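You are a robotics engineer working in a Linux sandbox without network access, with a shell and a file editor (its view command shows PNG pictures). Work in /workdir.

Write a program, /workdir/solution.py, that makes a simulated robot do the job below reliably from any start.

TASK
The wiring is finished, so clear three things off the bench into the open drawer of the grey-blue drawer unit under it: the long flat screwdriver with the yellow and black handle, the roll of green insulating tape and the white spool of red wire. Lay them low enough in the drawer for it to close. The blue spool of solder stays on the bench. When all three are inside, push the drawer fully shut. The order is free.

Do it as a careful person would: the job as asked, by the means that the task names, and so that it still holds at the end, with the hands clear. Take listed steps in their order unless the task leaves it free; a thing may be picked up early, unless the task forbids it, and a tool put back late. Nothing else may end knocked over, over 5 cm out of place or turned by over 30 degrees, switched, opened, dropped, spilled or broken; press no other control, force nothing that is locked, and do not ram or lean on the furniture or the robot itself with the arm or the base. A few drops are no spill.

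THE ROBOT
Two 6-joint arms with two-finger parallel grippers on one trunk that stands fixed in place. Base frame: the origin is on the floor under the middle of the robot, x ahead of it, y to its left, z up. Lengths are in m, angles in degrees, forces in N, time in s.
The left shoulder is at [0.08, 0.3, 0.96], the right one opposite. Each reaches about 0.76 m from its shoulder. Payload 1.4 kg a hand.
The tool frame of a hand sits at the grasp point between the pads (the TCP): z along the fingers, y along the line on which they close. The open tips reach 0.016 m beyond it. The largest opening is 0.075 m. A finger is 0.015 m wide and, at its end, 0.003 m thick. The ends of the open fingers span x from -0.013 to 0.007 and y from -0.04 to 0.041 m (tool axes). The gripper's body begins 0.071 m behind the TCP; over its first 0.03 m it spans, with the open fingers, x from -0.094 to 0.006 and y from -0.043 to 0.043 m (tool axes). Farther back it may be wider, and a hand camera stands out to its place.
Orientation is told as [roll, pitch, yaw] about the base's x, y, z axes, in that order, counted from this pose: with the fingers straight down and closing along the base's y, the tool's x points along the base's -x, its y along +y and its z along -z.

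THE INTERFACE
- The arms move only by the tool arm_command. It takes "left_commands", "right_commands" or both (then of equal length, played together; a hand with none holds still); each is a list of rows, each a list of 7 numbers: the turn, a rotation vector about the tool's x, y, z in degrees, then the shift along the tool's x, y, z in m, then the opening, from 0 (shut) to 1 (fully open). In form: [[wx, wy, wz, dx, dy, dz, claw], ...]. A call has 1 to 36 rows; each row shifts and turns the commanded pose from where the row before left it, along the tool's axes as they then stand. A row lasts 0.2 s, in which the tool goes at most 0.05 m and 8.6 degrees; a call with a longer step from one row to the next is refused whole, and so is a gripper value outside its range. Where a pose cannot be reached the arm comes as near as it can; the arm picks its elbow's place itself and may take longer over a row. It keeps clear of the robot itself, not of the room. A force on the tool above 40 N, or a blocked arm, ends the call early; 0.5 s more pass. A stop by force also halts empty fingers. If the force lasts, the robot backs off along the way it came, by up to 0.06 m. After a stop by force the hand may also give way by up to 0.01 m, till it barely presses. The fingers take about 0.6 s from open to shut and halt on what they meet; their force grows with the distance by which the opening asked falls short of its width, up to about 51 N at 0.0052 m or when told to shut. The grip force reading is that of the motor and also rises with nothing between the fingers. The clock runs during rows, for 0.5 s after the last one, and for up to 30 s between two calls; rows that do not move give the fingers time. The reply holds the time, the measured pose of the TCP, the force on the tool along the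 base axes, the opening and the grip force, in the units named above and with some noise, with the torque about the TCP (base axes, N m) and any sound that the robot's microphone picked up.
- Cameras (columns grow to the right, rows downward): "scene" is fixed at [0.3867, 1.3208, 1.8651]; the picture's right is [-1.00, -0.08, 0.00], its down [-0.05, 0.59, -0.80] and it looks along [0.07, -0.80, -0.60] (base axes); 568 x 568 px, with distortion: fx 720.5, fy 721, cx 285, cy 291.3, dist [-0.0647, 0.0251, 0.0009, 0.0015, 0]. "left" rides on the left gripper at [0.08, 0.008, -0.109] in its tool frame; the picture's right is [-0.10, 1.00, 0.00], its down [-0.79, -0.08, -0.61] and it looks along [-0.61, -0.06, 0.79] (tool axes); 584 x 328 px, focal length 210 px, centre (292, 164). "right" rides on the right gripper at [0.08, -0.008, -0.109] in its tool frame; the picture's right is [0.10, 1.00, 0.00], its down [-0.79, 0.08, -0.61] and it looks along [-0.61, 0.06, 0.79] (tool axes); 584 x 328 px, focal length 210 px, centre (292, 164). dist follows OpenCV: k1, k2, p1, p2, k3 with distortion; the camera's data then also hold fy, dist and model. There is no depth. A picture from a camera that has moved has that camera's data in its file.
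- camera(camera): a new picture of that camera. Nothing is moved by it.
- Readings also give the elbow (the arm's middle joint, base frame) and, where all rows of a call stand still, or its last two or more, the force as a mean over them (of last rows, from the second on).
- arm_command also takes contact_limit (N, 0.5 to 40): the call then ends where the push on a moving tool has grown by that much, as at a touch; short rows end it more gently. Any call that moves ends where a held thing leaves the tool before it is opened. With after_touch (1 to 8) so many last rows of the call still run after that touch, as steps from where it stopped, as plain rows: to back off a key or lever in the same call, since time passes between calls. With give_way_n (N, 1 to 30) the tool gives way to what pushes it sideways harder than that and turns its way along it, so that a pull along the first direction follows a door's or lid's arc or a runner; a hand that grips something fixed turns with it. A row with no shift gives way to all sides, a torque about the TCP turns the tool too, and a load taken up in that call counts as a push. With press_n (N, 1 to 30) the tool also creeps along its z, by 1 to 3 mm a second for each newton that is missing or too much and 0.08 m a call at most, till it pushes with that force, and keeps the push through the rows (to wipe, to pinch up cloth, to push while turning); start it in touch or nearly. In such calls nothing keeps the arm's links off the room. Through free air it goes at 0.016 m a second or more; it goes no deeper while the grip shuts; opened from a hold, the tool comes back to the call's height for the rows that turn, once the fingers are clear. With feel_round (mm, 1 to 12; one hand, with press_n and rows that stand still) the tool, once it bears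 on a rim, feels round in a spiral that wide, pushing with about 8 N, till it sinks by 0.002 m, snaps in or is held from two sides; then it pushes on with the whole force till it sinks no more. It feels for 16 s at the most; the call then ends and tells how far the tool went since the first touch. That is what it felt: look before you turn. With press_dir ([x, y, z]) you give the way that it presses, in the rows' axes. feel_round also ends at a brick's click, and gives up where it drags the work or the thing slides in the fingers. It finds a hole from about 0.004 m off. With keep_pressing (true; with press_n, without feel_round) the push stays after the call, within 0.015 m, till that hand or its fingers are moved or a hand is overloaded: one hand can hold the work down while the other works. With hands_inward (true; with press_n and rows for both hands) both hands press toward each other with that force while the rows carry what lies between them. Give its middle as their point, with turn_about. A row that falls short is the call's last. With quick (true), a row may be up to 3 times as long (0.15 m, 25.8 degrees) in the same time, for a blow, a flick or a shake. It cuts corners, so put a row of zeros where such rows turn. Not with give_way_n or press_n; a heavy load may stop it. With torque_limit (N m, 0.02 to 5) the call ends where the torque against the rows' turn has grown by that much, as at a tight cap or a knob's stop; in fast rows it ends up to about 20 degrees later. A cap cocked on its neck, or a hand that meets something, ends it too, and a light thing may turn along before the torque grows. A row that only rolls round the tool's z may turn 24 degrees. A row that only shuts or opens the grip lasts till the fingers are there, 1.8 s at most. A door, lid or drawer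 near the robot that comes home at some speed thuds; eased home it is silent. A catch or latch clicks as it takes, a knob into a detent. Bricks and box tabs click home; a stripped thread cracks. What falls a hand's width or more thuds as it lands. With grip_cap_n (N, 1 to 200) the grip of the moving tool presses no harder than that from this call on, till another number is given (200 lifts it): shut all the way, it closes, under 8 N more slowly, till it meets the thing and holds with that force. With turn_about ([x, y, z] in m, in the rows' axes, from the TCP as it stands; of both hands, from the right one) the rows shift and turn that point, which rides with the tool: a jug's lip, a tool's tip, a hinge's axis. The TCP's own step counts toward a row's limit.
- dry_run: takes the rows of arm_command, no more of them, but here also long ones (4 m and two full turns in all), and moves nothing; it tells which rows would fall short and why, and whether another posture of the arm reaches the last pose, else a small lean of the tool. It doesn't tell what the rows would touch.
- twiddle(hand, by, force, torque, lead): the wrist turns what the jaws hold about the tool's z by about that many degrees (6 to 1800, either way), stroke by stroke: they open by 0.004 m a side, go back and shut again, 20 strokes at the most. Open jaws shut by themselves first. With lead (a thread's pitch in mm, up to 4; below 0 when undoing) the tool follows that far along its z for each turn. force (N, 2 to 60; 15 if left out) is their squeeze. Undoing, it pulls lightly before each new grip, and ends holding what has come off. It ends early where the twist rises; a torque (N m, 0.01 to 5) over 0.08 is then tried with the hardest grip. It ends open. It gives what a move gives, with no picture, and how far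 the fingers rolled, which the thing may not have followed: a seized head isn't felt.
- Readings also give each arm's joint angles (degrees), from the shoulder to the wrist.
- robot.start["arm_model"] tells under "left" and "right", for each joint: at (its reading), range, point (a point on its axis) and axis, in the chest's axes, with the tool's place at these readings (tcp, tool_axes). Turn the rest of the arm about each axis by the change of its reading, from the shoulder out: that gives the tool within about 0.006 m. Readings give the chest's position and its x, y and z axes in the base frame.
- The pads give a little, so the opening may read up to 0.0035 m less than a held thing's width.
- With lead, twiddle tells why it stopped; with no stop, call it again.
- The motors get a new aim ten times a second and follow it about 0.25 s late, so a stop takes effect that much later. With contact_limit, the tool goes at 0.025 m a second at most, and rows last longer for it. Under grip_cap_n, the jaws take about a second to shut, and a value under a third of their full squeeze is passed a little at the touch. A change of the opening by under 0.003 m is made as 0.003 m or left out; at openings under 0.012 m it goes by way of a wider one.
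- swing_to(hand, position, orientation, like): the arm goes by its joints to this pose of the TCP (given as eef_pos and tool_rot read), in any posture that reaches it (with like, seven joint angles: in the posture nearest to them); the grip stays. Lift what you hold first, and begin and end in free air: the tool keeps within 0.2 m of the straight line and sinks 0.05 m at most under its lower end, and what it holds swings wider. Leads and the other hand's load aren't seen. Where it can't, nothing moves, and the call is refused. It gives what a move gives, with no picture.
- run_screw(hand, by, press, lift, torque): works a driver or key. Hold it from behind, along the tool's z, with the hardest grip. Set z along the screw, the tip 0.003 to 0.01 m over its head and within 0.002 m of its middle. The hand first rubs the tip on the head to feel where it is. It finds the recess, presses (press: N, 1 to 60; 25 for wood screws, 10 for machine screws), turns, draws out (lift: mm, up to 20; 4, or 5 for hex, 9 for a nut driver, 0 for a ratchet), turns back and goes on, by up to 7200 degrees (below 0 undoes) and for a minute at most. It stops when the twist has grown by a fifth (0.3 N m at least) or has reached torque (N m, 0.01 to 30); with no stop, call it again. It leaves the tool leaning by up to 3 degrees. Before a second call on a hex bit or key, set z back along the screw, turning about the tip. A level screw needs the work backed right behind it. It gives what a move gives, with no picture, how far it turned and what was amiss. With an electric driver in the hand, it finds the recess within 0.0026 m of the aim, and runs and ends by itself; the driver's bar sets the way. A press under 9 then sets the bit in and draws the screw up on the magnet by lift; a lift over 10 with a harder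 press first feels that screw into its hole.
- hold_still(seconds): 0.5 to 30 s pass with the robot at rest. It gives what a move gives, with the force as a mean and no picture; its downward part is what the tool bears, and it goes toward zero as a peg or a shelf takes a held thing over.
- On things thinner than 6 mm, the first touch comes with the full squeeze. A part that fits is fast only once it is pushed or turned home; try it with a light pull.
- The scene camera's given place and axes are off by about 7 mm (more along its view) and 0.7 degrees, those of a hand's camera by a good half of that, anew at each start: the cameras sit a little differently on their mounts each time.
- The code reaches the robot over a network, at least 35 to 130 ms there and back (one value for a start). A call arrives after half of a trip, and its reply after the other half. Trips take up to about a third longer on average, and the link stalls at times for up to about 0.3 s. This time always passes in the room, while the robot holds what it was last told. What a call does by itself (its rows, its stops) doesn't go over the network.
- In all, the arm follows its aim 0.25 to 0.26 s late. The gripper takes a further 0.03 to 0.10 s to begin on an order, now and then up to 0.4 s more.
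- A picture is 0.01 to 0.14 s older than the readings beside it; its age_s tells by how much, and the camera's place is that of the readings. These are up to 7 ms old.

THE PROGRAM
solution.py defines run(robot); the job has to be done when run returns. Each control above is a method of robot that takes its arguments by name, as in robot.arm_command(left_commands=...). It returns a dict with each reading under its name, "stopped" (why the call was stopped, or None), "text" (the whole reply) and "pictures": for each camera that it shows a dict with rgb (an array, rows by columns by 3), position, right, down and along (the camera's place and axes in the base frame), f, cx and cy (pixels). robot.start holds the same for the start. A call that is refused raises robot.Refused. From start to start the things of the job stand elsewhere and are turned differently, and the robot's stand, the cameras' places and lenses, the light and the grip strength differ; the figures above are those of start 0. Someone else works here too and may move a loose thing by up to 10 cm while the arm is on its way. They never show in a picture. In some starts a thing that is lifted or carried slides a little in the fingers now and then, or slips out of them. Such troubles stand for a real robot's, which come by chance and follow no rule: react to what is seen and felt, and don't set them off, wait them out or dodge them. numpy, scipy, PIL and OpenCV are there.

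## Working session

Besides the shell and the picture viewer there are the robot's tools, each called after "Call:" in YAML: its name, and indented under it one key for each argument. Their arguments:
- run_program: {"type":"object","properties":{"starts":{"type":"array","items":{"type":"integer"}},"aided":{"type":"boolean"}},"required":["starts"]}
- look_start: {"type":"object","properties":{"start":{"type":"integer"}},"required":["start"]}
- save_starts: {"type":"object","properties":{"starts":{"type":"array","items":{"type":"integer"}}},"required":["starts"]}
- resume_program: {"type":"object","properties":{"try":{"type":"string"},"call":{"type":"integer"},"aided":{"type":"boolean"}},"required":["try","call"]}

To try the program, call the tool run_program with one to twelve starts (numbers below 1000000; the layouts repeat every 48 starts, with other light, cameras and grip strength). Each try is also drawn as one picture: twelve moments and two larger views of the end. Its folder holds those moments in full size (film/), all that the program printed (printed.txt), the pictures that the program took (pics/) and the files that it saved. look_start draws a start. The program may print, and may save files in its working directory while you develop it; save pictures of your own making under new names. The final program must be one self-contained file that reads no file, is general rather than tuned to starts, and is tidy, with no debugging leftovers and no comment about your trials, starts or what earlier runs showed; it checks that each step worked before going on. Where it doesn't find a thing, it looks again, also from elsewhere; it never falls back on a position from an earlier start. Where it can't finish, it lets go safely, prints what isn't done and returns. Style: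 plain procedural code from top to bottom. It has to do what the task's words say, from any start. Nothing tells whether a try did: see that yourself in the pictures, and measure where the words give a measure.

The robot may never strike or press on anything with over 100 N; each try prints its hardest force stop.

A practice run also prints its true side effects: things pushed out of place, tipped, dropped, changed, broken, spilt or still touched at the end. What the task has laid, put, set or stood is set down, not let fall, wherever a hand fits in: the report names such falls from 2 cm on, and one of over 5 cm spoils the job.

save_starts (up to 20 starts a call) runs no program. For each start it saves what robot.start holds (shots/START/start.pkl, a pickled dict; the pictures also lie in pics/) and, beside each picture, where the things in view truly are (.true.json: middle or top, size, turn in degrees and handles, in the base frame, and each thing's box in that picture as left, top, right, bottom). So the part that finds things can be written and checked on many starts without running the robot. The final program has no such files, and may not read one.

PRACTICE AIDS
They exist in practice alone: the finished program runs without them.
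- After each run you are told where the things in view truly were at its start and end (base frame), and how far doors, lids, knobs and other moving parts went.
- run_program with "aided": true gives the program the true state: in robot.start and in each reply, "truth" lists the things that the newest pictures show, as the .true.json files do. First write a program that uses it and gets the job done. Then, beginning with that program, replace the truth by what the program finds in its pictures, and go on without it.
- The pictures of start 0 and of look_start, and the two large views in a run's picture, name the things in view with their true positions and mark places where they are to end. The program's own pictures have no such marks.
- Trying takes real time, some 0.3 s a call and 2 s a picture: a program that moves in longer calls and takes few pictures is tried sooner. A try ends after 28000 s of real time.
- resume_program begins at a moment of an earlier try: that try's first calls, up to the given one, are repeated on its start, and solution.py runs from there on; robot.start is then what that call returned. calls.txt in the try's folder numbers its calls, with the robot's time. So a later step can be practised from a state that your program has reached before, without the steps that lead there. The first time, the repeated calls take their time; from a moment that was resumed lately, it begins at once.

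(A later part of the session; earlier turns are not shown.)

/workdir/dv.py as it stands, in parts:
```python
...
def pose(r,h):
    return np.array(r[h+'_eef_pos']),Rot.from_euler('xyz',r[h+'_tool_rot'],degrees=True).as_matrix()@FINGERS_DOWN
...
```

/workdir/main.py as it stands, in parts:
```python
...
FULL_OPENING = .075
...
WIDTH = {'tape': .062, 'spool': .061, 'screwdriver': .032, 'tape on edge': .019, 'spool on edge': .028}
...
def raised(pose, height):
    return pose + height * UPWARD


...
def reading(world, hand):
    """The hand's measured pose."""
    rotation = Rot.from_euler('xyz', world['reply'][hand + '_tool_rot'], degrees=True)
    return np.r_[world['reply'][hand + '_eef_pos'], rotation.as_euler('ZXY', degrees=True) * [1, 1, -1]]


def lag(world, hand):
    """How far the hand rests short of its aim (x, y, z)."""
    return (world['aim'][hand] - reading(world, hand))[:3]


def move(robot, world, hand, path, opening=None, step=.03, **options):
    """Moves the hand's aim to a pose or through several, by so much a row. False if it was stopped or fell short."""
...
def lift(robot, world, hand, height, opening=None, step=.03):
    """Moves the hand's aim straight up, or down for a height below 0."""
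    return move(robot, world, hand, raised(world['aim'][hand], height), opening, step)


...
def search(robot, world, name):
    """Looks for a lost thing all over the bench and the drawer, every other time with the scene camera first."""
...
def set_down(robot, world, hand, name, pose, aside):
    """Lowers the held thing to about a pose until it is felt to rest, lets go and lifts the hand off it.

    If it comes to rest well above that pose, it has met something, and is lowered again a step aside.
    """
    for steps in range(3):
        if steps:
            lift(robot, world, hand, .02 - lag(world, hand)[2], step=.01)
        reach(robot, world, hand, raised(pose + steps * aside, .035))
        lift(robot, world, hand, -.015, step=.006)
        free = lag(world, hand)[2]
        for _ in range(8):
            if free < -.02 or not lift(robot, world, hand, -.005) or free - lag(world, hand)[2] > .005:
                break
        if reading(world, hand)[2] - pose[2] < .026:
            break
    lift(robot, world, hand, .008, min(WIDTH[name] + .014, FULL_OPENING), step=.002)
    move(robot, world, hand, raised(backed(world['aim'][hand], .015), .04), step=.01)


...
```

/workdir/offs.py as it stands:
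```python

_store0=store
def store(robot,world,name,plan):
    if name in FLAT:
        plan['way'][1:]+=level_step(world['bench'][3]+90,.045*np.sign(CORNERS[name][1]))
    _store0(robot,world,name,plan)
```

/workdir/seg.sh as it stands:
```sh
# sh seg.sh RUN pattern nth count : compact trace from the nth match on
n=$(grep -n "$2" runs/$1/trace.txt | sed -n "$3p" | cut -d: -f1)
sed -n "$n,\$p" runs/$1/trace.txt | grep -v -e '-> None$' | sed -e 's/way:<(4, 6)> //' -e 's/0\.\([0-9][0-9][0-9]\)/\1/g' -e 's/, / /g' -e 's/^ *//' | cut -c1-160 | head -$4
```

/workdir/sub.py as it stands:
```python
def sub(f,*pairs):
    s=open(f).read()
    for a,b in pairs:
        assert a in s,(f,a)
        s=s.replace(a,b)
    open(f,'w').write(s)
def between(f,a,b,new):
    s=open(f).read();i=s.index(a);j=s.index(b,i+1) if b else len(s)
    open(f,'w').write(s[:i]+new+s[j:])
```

Call:
run_program:
  starts: [342,343,347]
  aided: true

```text
start 342: the program ran to its end; ended at 190 s after 119 calls; force stops 0; side effects: none; picture: runs/032_start342/film.png
truly, at the start (base frame, m): flat screwdriver middle [0.536, 0.499, 0.865], turned -37.0 degrees; second drawer inside top [0.472, 0.303, 0.503], turned -45.0 degrees; insulating tape middle [0.35, 0.595, 0.859], turned -59.0 degrees; spool of red wire middle [0.654, 0.337, 0.864], turned -27.0 degrees; second drawer middle [0.432, 0.263, 0.511], slid to 0.25 (shut 0.0, open 0.395); new brass piezo disc middle [0.484, 0.654, 0.85], turned -45.0 degrees; small jack plug middle [0.348, 0.937, 0.855], turned -52.0 degrees; mini usb plug middle [0.295, 0.984, 0.854], turned 29.0 degrees; brass tip cleaner middle [0.59, 0.576, 0.859], turned -45.0 degrees; tip cleaner tray middle [0.59, 0.576, 0.854], turned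 -45.0 degrees; soldering iron cord middle [0.539, 0.875, 0.856]; small clear bag middle [0.278, 1.061, 0.85], its own corners [[0.222, 1.071, 0.85], [0.291, 1.005, 0.85], [0.334, 1.05, 0.85], [0.265, 1.116, 0.85]], 100% lying open
truly, at the end (base frame, m): flat screwdriver middle [0.626, 0.413, 0.518], turned -31.0 degrees; spool of red wire middle [0.657, 0.311, 0.517], turned -83.0 degrees; second drawer middle [0.609, 0.439, 0.511], slid to -0.0 (shut 0.0, open 0.395); new brass piezo disc middle [0.484, 0.654, 0.85], turned -45.0 degrees; brass tip cleaner middle [0.59, 0.576, 0.859], turned -45.0 degrees; tip cleaner tray middle [0.59, 0.576, 0.854], turned -45.0 degrees; small jack plug middle [0.348, 0.937, 0.855], turned -52.0 degrees
truly, parts that move: second drawer slides from 0 (shut) to 395 (open) mm: 250 at the start, -0 to 250.9 on the way, -0 at the end; top drawer slides from 0 (shut) to 395 (open) mm: 0 at the start, 0 to 0 on the way, 0 at the end; amplifier gain knob turns from 0 (shut) to 270 (open) degrees: 0 at the start, 0 to 0 on the way, 0 at the end; third drawer slides from 0 (shut) to 395 (open) mm: 0 at the start, 0 to 0 on the way, 0 at the end; bottom drawer slides from 0 (shut) to 395 (open) mm: 0 at the start, 0 to 0 on the way, 0 at the end; glue gun trigger turns from 0 (shut) to 24 (open) degrees: -0 at the start, -0 to -0 on the way, -0 at the end; amplifier power key slides from 0 (shut) to 1 (open) mm: -0 at the start, -0 to -0 on the way, -0 at the end

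start 343: the program ran to its end; ended at 393 s after 192 calls; force stops 0; side effects: none; picture: runs/032_start343/film.png
truly, at the start (base frame, m): flat screwdriver middle [0.609, 0.003, 0.865], turned -15.0 degrees; second drawer inside top [0.548, -0.07, 0.503], turned -90.0 degrees; insulating tape middle [0.64, 0.233, 0.859], turned -48.0 degrees; spool of red wire middle [0.59, -0.329, 0.864], turned -112.0 degrees; second drawer middle [0.491, -0.07, 0.511], slid to 0.25 (shut 0.0, open 0.395); new brass piezo disc middle [0.805, 0.17, 0.85], turned -90.0 degrees
truly, at the end (base frame, m): flat screwdriver middle [0.72, -0.128, 0.518], turned -69.0 degrees; spool of red wire middle [0.675, -0.221, 0.532], turned 0.0 degrees; second drawer middle [0.741, -0.07, 0.511], slid to -0.0 (shut 0.0, open 0.395)
truly, parts that move: second drawer slides from 0 (shut) to 395 (open) mm: 250 at the start, -0 to 250.3 on the way, -0 at the end; glue gun trigger turns from 0 (shut) to 24 (open) degrees: -0 at the start, -0 to -0 on the way, -0 at the end; top drawer slides from 0 (shut) to 395 (open) mm: 0 at the start, 0 to 0 on the way, 0 at the end; third drawer slides from 0 (shut) to 395 (open) mm: 0 at the start, 0 to 0 on the way, 0 at the end; bottom drawer slides from 0 (shut) to 395 (open) mm: 0 at the start, 0 to 0 on the way, 0 at the end

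start 347: the program ran to its end; ended at 241 s after 130 calls; force stops 0; side effects: none; picture: runs/032_start347/film.png
truly, at the start (base frame, m): flat screwdriver middle [0.618, 0.048, 0.865], turned -19.0 degrees; second drawer inside top [0.548, -0.02, 0.503], turned -90.0 degrees; insulating tape middle [0.616, 0.366, 0.859], turned -98.0 degrees; spool of red wire middle [0.633, -0.262, 0.864], turned -57.0 degrees; second drawer middle [0.491, -0.02, 0.511], slid to 0.25 (shut 0.0, open 0.395); new brass piezo disc middle [0.805, 0.22, 0.85], turned -90.0 degrees
truly, at the end (base frame, m): flat screwdriver middle [0.74, -0.066, 0.518], turned -68.0 degrees; spool of red wire middle [0.671, -0.153, 0.517], turned 21.0 degrees; second drawer middle [0.741, -0.02, 0.511], slid to -0.0 (shut 0.0, open 0.395)
truly, parts that move: second drawer slides from 0 (shut) to 395 (open) mm: 250 at the start, 0 to 250.2 on the way, -0 at the end; top drawer slides from 0 (shut) to 395 (open) mm: 0 at the start, 0 to 0 on the way, 0 at the end; third drawer slides from 0 (shut) to 395 (open) mm: 0 at the start, 0 to 0 on the way, 0 at the end; bottom drawer slides from 0 (shut) to 395 (open) mm: 0 at the start, 0 to 0 on the way, 0 at the end; fume fan switch turns from -12 (shut) to 12 (open) degrees: -12 at the start, -12 to -12 on the way, -12 at the end; glue gun trigger turns from 0 (shut) to 24 (open) degrees: -0 at the start, -0 to -0 on the way, -0 at the end
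```

```bash
cd /workdir && python summ.py 032; for s in 342 343 347; do for n in spool tape; do grep -A22 "set_down .* $n" runs/032_start$s/trace.txt | sed '/picture/,$d' | sed -e 's/0\.\([0-9][0-9][0-9]\)/\1/g' -e 's/, / /g' -e 's/^ *//' -e 's/^#[0-9]* t[0-9.]* . move //' -e 's/ elb.*//' -e 's/\] \[[^]]*\] F/] F/' | awk '{ if ($1 ~ /set_down/) printf "\n%s\n", $0; else printf "z%s lag%s %s | ", $3, $10, $(NF-1)}'; done; done
```

```text
342 Tta Sta Tsc Ssc Tsp Ssp Dc | ta z512 gap5, sp z517 gap9, sc z518 gap30, bench 11,-7,-0
343 Tsp Ssp~57.2>0.0 ?sp Tta Sta ?sp Lsp Lsp Lsp Lsp Lsp Tsc Ssc Dc | ta z512 gap3, sp z532 gap-15, sc z518 gap6, bench -1,-8,-0
347 Tta Sta Tspx Tsc Ssc Psp Tsp Ssp~57.9>0.0 Dc | ta z512 gap1, sp z517 gap2, sc z518 gap19, bench 0,-5,-1

set_down left spool [497 109 522 -50 0 25] [-014 014 -000 0 0 0]
z549 lag18] w57.8 | z539 lag26] w57.8 | z537 lag28] w57.8 | z522 lag41] w57.8 | z583 lag-12] w57.8 | z569 lag4] w57.8 | z553 lag18] w57.8 | z539 lag28] w57.8 | z524 lag40] w57.8 | z585 lag-12] w57.8 | z569 lag2] w57.8 | z555 lag1] w57.8 | z540 lag0] w57.8 | z535 lag0] w57.8 | z530 lag-1] w57.8 | z525 lag2] w57.8 | z520 lag6] w57.8 | z528 lag-4] w74.8 | z582 lag-8] w74.8 | z lag -> | 
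set_down left tape [292 313 522 -60 0 25] [014 -014 000 0 0 0]
z556 lag0] w60.2 | z541 lag0] w60.2 | z536 lag1] w60.2 | z531 lag1] w60.2 | z526 lag0] w60.2 | z521 lag0] w60.2 | z516 lag2] w60.2 | z511 lag6] w60.2 | z519 lag0] w74.8 | z572 lag-3] w75.1 | z lag -> | 
set_down right spool [424 -225 522 90 0 25] [000 020 -000 0 0 0]
z552 lag15] w56.8 | z542 lag23] w57.0 | z537 lag26] w57.2 | z522 lag10] w57.0 | z517 lag9] w57.2 | z512 lag8] w57.2 | z507 lag13] w57.2 | z502 lag17] w57.2 | z510 lag11] w74.9 | z564 lag-5] w75.0 | z lag -> | 
set_down left tape [424 071 522 -90 0 35] [-000 -020 000 0 0 0]
z555 lag3] w61.0 | z540 lag3] w61.0 | z535 lag3] w61.0 | z530 lag3] w61.0 | z525 lag3] w61.0 | z520 lag3] w61.0 | z515 lag6] w61.0 | z510 lag11] w61.0 | z518 lag4] w74.9 | z570 lag-6] w74.9 | z lag -> | 
set_down right spool [421 -176 522 90 0 30] [000 020 -000 0 0 0]
z553 lag13] w57.9 | z544 lag22] w57.9 | z537 lag27] w57.9 | z522 lag6] w58.1 | z517 lag10] w58.1 | z512 lag13] w58.1 | z520 lag7] w74.8 | z573 lag-4] w75.0 | z lag -> | 
set_down left tape [428 119 522 -100 0 25] [-000 -020 000 0 0 0]
z556 lag5] w59.6 | z552 lag9] w59.6 | z548 lag12] w59.6 | z533 lag3] w59.4 | z528 lag3] w59.4 | z523 lag4] w59.4 | z518 lag7] w59.4 | z513 lag12] w59.4 | z521 lag1] w75.0 | z575 lag-6] w75.0 | z lag -> | 
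```

```bash
cd /workdir && cat > t46.py <<'E'
import glob,re,numpy as np
rows=[]
for run in sorted(glob.glob('runs/01[5-7]_*')+glob.glob('runs/02[279]_*')+glob.glob('runs/03[01]_*')):
    ls=open(run+'/trace.txt').read().split('\n')
    for i,l in enumerate(ls):
        m=re.match(r'\s*set_down (\w+) (\w+)[a-z ]*\[(.*?)\]',l)
        if not m: continue
        p=np.array(m[3].split(),float)
        if p[2]>.7: continue
        z=[]
        for q in [ls[i-1]]+ls[i+1:i+16]:
            if 'picture' in q: break
            mm=re.search(r'move \[(.*?)\] off \[(.*?)\].* g(\d+)',q)
            if mm and int(mm[3])>10: z.append((np.array(mm[1].split(),float)[2]*1000-p[2]*1000,*map(int,mm[2].split(','))))
        z=np.array(z);fr=z[1:][z[1:,0]>13]
        rows.append((z[0,3],np.hypot(z[0,1],z[0,2]),fr[0,3],fr[:,3].max()-min(fr[0,3],4),fr[:,3].max()-min(z[0,3],4)))
        if rows[-1][3]>3 or rows[-1][4]>4: print(run,m[2],z[:,[0,3]].round().astype(int).tolist())
print(len(rows),'lag at above, xy lag, first, rise vs first, rise vs above');print(np.percentile(rows,[0,3,50,90,97,100],axis=0).round(1))
E
python t46.py
```

```text
Traceback (most recent call last):
  File "/workdir/t46.py", line 15, in <module>
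    z=np.array(z);fr=z[1:][z[1:,0]>13]
                           ~^^^^^^
IndexError: too many indices for array: array is 1-dimensional, but 2 were indexed
```

```bash
cd /workdir && sed -i 's/        z=np.array(z);fr/        if len(z)<3: continue\n        z=np.array(z);fr/' t46.py && python t46.py
```

```text
runs/016_start58 screwdriver [[41, 22], [15, 21], [15, 22], [15, 18], [0, 20], [-5, 20], [-10, 21], [-15, 21], [-20, 26]]
runs/030_start298 spool [[41, 1], [34, 1], [19, 1], [14, 6], [9, 10]]
runs/031_start342 spool [[41, 3], [32, 11], [24, 17], [18, 23], [3, 37], [-2, 43]]
174 lag at above, xy lag, first, rise vs first, rise vs above
[[-2.   0.  -3.   0.  -2. ]
 [-1.   0.  -1.   0.  -2. ]
 [ 2.   2.2  1.   0.   0. ]
 [ 3.   3.2  3.   2.   1. ]
 [ 4.   4.4  3.   3.   2. ]
 [22.   6.7 21.  19.  20. ]]
```

```bash
cd /workdir && cat > e8.py <<'E'
from sub import *
between('main.py','    for steps in range(3):','    lift(robot, world, hand, .008, min(WIDTH','''    for steps in range(3):
        spot = pose + steps * aside
        if steps:
            move(robot, world, hand, [raised(spot - aside, .075), raised(spot, .075)], step=.01)
        move(robot, world, hand, raised(spot, .032), step=.008)
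        free = max(lag(world, hand)[2], -.004)
        for _ in range(11):
            if free - lag(world, hand)[2] > .005 or not lift(robot, world, hand, -.005):
                break
        if reading(world, hand)[2] - pose[2] < .026:
            break
''')
E
python e8.py; cat main.py offs.py harness.py > solution.py; cat > sd.sh <<'E'
for d in runs/$1_*; do for n in $2; do grep -A42 "set_down .* $n" $d/trace.txt | sed '/picture/,$d' | sed -e 's/0\.\([0-9][0-9][0-9]\)/\1/g' -e 's/, / /g' -e 's/^ *//' -e 's/^#[0-9]* t[0-9.]* . move //' -e 's/ elb.*//' -e 's/\] \[[^]]*\] F/] F/' | awk '{ if ($1 ~ /set_down/) printf "\n%s: ", $3; else printf "%s(%s ", $3, $10}'; done; done
E
```

```text
(no output)
```

Call:
run_program:
  starts: [342,343,347]
  aided: true

```text
start 342: the program ran to its end; ended at 184 s after 117 calls; force stops 0; side effects: none; picture: runs/033_start342/film.png
truly, at the start (base frame, m): flat screwdriver middle [0.536, 0.499, 0.865], turned -37.0 degrees; second drawer inside top [0.472, 0.303, 0.503], turned -45.0 degrees; insulating tape middle [0.35, 0.595, 0.859], turned -59.0 degrees; spool of red wire middle [0.654, 0.337, 0.864], turned -27.0 degrees; second drawer middle [0.432, 0.263, 0.511], slid to 0.25 (shut 0.0, open 0.395); new brass piezo disc middle [0.484, 0.654, 0.85], turned -45.0 degrees; small jack plug middle [0.348, 0.937, 0.855], turned -52.0 degrees; mini usb plug middle [0.295, 0.984, 0.854], turned 29.0 degrees; brass tip cleaner middle [0.59, 0.576, 0.859], turned -45.0 degrees; tip cleaner tray middle [0.59, 0.576, 0.854], turned -45.0 degrees; soldering iron cord middle [0.539, 0.875, 0.856]; small clear bag middle [0.278, 1.061, 0.85], its own corners [[0.222, 1.071, 0.85], [0.291,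 1.005, 0.85], [0.334, 1.05, 0.85], [0.265, 1.116, 0.85]], 100% lying open
truly, at the end (base frame, m): flat screwdriver middle [0.625, 0.413, 0.518], turned -30.0 degrees; spool of red wire middle [0.661, 0.308, 0.517], turned -83.0 degrees; second drawer middle [0.609, 0.439, 0.511], slid to -0.0 (shut 0.0, open 0.395); new brass piezo disc middle [0.484, 0.654, 0.85], turned -45.0 degrees; brass tip cleaner middle [0.59, 0.576, 0.859], turned -45.0 degrees; tip cleaner tray middle [0.59, 0.576, 0.854], turned -45.0 degrees; small jack plug middle [0.348, 0.937, 0.855], turned -52.0 degrees
truly, parts that move: second drawer slides from 0 (shut) to 395 (open) mm: 250 at the start, -0 to 251 on the way, -0 at the end; top drawer slides from 0 (shut) to 395 (open) mm: 0 at the start, 0 to 0 on the way, 0 at the end; amplifier gain knob turns from 0 (shut) to 270 (open) degrees: 0 at the start, 0 to 0 on the way, 0 at the end; third drawer slides from 0 (shut) to 395 (open) mm: 0 at the start, 0 to 0 on the way, 0 at the end; bottom drawer slides from 0 (shut) to 395 (open) mm: 0 at the start, 0 to 0 on the way, 0 at the end; glue gun trigger turns from 0 (shut) to 24 (open) degrees: -0 at the start, -0 to -0 on the way, -0 at the end; amplifier power key slides from 0 (shut) to 1 (open) mm: -0 at the start, -0 to -0 on the way, -0 at the end

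start 343: the program ran to its end; ended at 216 s after 124 calls; force stops 1, the hardest at 40 N; side effects: none; picture: runs/033_start343/film.png
truly, at the start (base frame, m): flat screwdriver middle [0.609, 0.003, 0.865], turned -15.0 degrees; second drawer inside top [0.548, -0.07, 0.503], turned -90.0 degrees; insulating tape middle [0.64, 0.233, 0.859], turned -48.0 degrees; spool of red wire middle [0.59, -0.329, 0.864], turned -112.0 degrees; second drawer middle [0.491, -0.07, 0.511], slid to 0.25 (shut 0.0, open 0.395); new brass piezo disc middle [0.805, 0.17, 0.85], turned -90.0 degrees
truly, at the end (base frame, m): flat screwdriver middle [0.712, -0.039, 0.518], turned 74.0 degrees; second drawer middle [0.741, -0.07, 0.511], slid to -0.0 (shut 0.0, open 0.395)
truly, parts that move: second drawer slides from 0 (shut) to 395 (open) mm: 250 at the start, -0 to 250 on the way, -0 at the end; glue gun trigger turns from 0 (shut) to 24 (open) degrees: -0 at the start, -0 to -0 on the way, -0 at the end; top drawer slides from 0 (shut) to 395 (open) mm: 0 at the start, 0 to 0 on the way, 0 at the end; third drawer slides from 0 (shut) to 395 (open) mm: 0 at the start, 0 to 0 on the way, 0 at the end; bottom drawer slides from 0 (shut) to 395 (open) mm: 0 at the start, 0 to 0 on the way, 0 at the end; amplifier gain knob turns from 0 (shut) to 270 (open) degrees: 0 at the start, 0 to 0 on the way, 0 at the end

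start 347: the program ran to its end; ended at 210 s after 124 calls; force stops 0; side effects: none; picture: runs/033_start347/film.png
truly, at the start (base frame, m): flat screwdriver middle [0.618, 0.048, 0.865], turned -19.0 degrees; second drawer inside top [0.548, -0.02, 0.503], turned -90.0 degrees; insulating tape middle [0.616, 0.366, 0.859], turned -98.0 degrees; spool of red wire middle [0.633, -0.262, 0.864], turned -57.0 degrees; second drawer middle [0.491, -0.02, 0.511], slid to 0.25 (shut 0.0, open 0.395); new brass piezo disc middle [0.805, 0.22, 0.85], turned -90.0 degrees
truly, at the end (base frame, m): flat screwdriver middle [0.733, -0.066, 0.518], turned -69.0 degrees; spool of red wire middle [0.678, -0.15, 0.517], turned 22.0 degrees; second drawer middle [0.741, -0.02, 0.511], slid to -0.0 (shut 0.0, open 0.395)
truly, parts that move: second drawer slides from 0 (shut) to 395 (open) mm: 250 at the start, -0 to 250.1 on the way, -0 at the end; top drawer slides from 0 (shut) to 395 (open) mm: 0 at the start, 0 to 0 on the way, 0 at the end; third drawer slides from 0 (shut) to 395 (open) mm: 0 at the start, 0 to 0 on the way, 0 at the end; bottom drawer slides from 0 (shut) to 395 (open) mm: 0 at the start, 0 to 0 on the way, 0 at the end
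```

```bash
cd /workdir && python summ.py 033; sh sd.sh 033 "spool tape screwdriver"
```

```text
342 Tta Sta Tsc Ssc Tsp Ssp Dc | ta z512 gap6, sp z517 gap5, sc z518 gap31, bench 13,-7,-0
343 Tsp Ssp~58.0>0.0 Tta Sta Tscx Tsc Ssc Dc | ta z512 gap4, sp z517 gap6, sc z518 gap32, bench -1,-8,-0
      Ssc #99 >> ['stopped in row 2 (right hand): the force on the tool passed its limit at 40 N (the readings are from after the stop)
347 Tta Sta Tsp Ssp~58.3>0.0 Tscx Tsc Ssc Dc | ta z512 gap4, sp z517 gap6, sc z518 gap18, bench 0,-6,-1

spool: 554(13] 597(-12] 554(16] 597(-11] 554(0] 549(0] 544(0] 539(0] 534(0] 529(0] 524(4] 519(8] 527(-2] 581(-7] ( 
tape: 554(2] 549(1] 544(1] 539(1] 534(1] 529(1] 524(1] 519(1] 514(4] 509(8] 517(1] 571(-3] ( 
screwdriver: 554(1] 549(0] 544(0] 539(0] 534(0] 529(0] 524(1] 519(6] 527(2] 579(-4] ( 
spool: 554(13] 597(-7] 554(3] 549(2] 544(1] 539(2] 534(2] 529(3] 524(3] 519(3] 514(8] 522(1] 576(-5] ( 
tape: 554(4] 549(4] 544(4] 539(5] 534(5] 529(5] 524(5] 519(4] 514(9] 509(13] 517(4] 569(-6] ( 
screwdriver: 554(2] 549(2] 544(1] 539(3] 534(4] 529(4] 524(5] 519(6] 514(10] ['stopped(force 525(0] 577(-7] ( 
spool: 554(12] 597(-5] 554(2] 549(3] 544(2] 539(2] 534(2] 529(2] 524(4] 519(6] 514(8] 522(1] 574(-4] ( 
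tape: 554(7] 549(3] 544(2] 539(3] 534(3] 529(3] 524(3] 519(4] 514(9] 509(13] 517(4] 571(-6] ( 
screwdriver: 554(-1] 549(0] 544(0] 539(-2] 534(-1] 529(-1] 524(-1] 519(3] 514(8] 522(4] 574(-7] ( 
```

```bash
cd /workdir && sh seg.sh 033_start343 "^store screwdriver" 1 24; grep -h "force on the tool passed" runs/0[123]*/trace.txt | wc -l; grep -l "force on the tool passed" runs/0[123]*/trace.txt
```

```text
store screwdriver {score:020 hand:right hold:(012,019) width:032 opening:056 grasp:[602 -019 869 -15 15 35] merit:011 state:[439 -098 503 70 0 -0]}
#86 t154.3 r move [582 -021 939 -16 15 35] off [-3 -2 -19] [0 -2 -2] F[-1 -2 -4] w32.9 g33 elb46
#87 t158.6 r move [364 -089 925 70 -10 30] off [-2 -3 -6] [0 1 -2] F[4 2 0] w32.9 g33 elb116
#88 t161.9 r move [364 -089 615 70 -10 30] off [-3 -3 1] [0 0 -1] F[-2 -2 2] w32.9 g33 elb127
#89 t164.1 r move [442 -089 563 70 -10 30] off [-2 0 3] [0 0 -1] F[-4 -2 5] w32.9 g33 elb103
set_down right screwdriver [442 -089 522 70 -10 30] [-000 -020 000 0 0 0]
#90 t165.1 r move [442 -089 554 70 -10 30] off [-3 -1 2] [0 0 -1] F[-3 0 1] w32.9 g33 elb102
#91 t166.0 r move [442 -089 549 70 -10 30] off [-4 -2 2] [0 1 -1] F[-2 0 3] w32.9 g33 elb101
#92 t166.8 r move [442 -089 544 70 -10 30] off [-4 -2 1] [0 1 -1] F[-2 -1 2] w32.9 g33 elb100
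#93 t167.6 r move [442 -089 539 70 -10 30] off [-3 -1 3] [0 0 -1] F[-2 0 4] w32.9 g33 elb99
#94 t168.4 r move [442 -089 534 70 -10 30] off [-1 0 4] [0 0 -1] F[-2 -1 4] w32.9 g33 elb98
#95 t169.3 r move [442 -089 529 70 -10 30] off [0 0 4] [0 0 0] F[-2 -1 5] w32.9 g33 elb98
#96 t170.1 r move [442 -089 524 70 -10 30] off [1 0 5] [0 0 0] F[-2 0 3] w32.9 g33 elb97
#97 t170.9 r move [442 -089 519 70 -10 30] off [1 1 6] [0 0 0] F[-4 -3 8] w32.9 g32 elb96
#98 t171.8 r move [442 -089 514 70 -10 30] off [2 0 10] [0 0 0] F[-6 -4 13] w32.9 g32 elb96
#99 >> ['stopped in row 2 (right hand): the force on the tool passed its limit at 40 N (the readings are from after the stop); the commanded pose is now the mea
#99 t172.6 r move [447 -089 525 70 -10 30] off [0 0 0] [0 0 0] F[4 1 -4] w43.1 g0 elb95 STOPPED
#100 t174.4 r move [442 -095 577 70 -10 30] off [-2 -1 -7] [0 0 0] F[2 3 -5] w46.0 g0 elb105
#101 picture 20 right
#102 t176.4 r move [364 -089 615 70 -10 30] off [-3 -4 -5] [0 1 -1] F[2 0 -4] w46.0 g0 elb126
#103 picture 21 right
see screwdriver ([441 -097 502 70 2 -1],774) err [-5 1 -1] -4 tilt43
see screwdriver ([438 -095 503 69 2 -1],791) err [-8 3 0] -5 tilt43
shut_drawer {left:1 right:-1}
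9
runs/011_start0/trace.txt
runs/012_start0/trace.txt
runs/013_start15/trace.txt
runs/013_start43/trace.txt
runs/014_start30/trace.txt
runs/016_start58/trace.txt
runs/033_start343/trace.txt
```

```bash
cd /workdir && cat > e9.py <<'E'
from sub import *
sub('main.py',("    lift(robot, world, hand, .008, min(WIDTH[name] + .014, FULL_OPENING), step=.002)\n",
"    lift(robot, world, hand, .007)\n    move(robot, world, hand, world['aim'][hand], min(WIDTH[name] + .014, FULL_OPENING))\n"),
("until it is felt to rest, lets go and lifts the hand off it.","until it is felt to rest, eases off, lets go and lifts the hand."))
E
python e9.py; cp main.py solution.py; awk 'length>120' solution.py | wc -l; python -m pyflakes solution.py 2>&1 | head; grep -n -i -E "start [0-9]|trial|debug|truth|open\(|pickle" solution.py; sed -n '/^def set_down/,/^def lay_again/p;/^def clear_one/,/^def shut_drawer/p' solution.py
```

```text
0
python3.13: No module named pyflakes
def set_down(robot, world, hand, name, pose, aside):
    """Lowers the held thing to about a pose until it is felt to rest, eases off, lets go and lifts the hand.

    If it comes to rest well above that pose, it has met something, and is lowered again a step aside.
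    """
    for steps in range(3):
        spot = pose + steps * aside
        if steps:
            move(robot, world, hand, [raised(spot - aside, .075), raised(spot, .075)], step=.01)
        move(robot, world, hand, raised(spot, .032), step=.008)
        free = max(lag(world, hand)[2], -.004)
        for _ in range(11):
            if free - lag(world, hand)[2] > .005 or not lift(robot, world, hand, -.005):
                break
        if reading(world, hand)[2] - pose[2] < .026:
            break
    lift(robot, world, hand, .007)
    move(robot, world, hand, world['aim'][hand], min(WIDTH[name] + .014, FULL_OPENING))
    move(robot, world, hand, raised(backed(world['aim'][hand], .015), .04), step=.01)


def store(robot, world, name, plan):
    """Lays the held thing in the drawer and checks it there. If it slips out or the way is barred, the hand returns."""
    hand, way, grasp, state = plan['hand'], plan['way'], reading(world, plan['hand']), world['things'].pop(name)
    load = thing_balls(name, state)
    load[:, :3] = (load[:, :3] - grasp[:3]) @ axes(grasp)
    way_out = [hovering(grasp), aloft(hovering(grasp))] if stored(state) else [raised(backed(grasp, .03), .042)]
    stops = way_out + list(way[:3])
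    for k, pose in enumerate(stops):
        if not (carry(robot, world, hand, pose, load) and in_grip(world, plan)):
            for passed in reversed(stops[:k]):
                carry(robot, world, hand, passed, load)
            if in_grip(world, plan):
                set_down(robot, world, hand, name, grasp, 0)
            move(robot, world, hand, hovering(grasp), OPENING[name], step=.015)
            sight(world, [look(robot, world, hand)], name, state[2])
            return
    side = np.sign(to_bench(world['bench'], thing_balls(name, plan['state'])[:, :3])[:, 1].mean())
    set_down(robot, world, hand, name, way[3], level_step(world['bench'][3] - 90, .02 * side))
    world['things'][name] = plan['state']
    views = [look(robot, world, hand)]
    move(robot, world, hand, way[1], step=.015)
    views.append(look(robot, world, hand))
    if sight(world, views, name, FLOOR_Z) is not None or inspect(robot, world, name, plan['state'][:3]):
        world['laid'].add(thing(name))


def lay_again(robot, world, name):
def clear_one(robot, world, names):
    """Stores the thing that is easiest to store, or else brings one nearer, or else takes a closer look at them."""
    plans = {name: plan for name in names if (plan := best_storing(world, name))}
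    handy = [name for name in plans if plans[name]['merit'] + .002 * world['pulls'][name] > GOOD_GRASP]
    easiest = max(handy or plans, key=lambda name: plans[name]['score'], default=None)
    if not handy or plans[easiest]['score'] < GOOD_PLAN:
        for name in sorted(names, key=lambda name: world['pulls'][name] // 4):
            plan = name not in handy and plan_nearer(world, name)
            if plan:
                world['pulls'][name] += 1
                bring_nearer = draw_nearer if 'grasp' in plan else pull_nearer
                bring_nearer(robot, world, name, plan)
                return
    if easiest is None:
        world['impasses'] += 1
        for name in names:
            inspect(robot, world, name, world['things'][name][:3])
    elif take(robot, world, easiest, plans[easiest]):
        store(robot, world, easiest, plans[easiest])


def shut_drawer(robot, world, hands):
```

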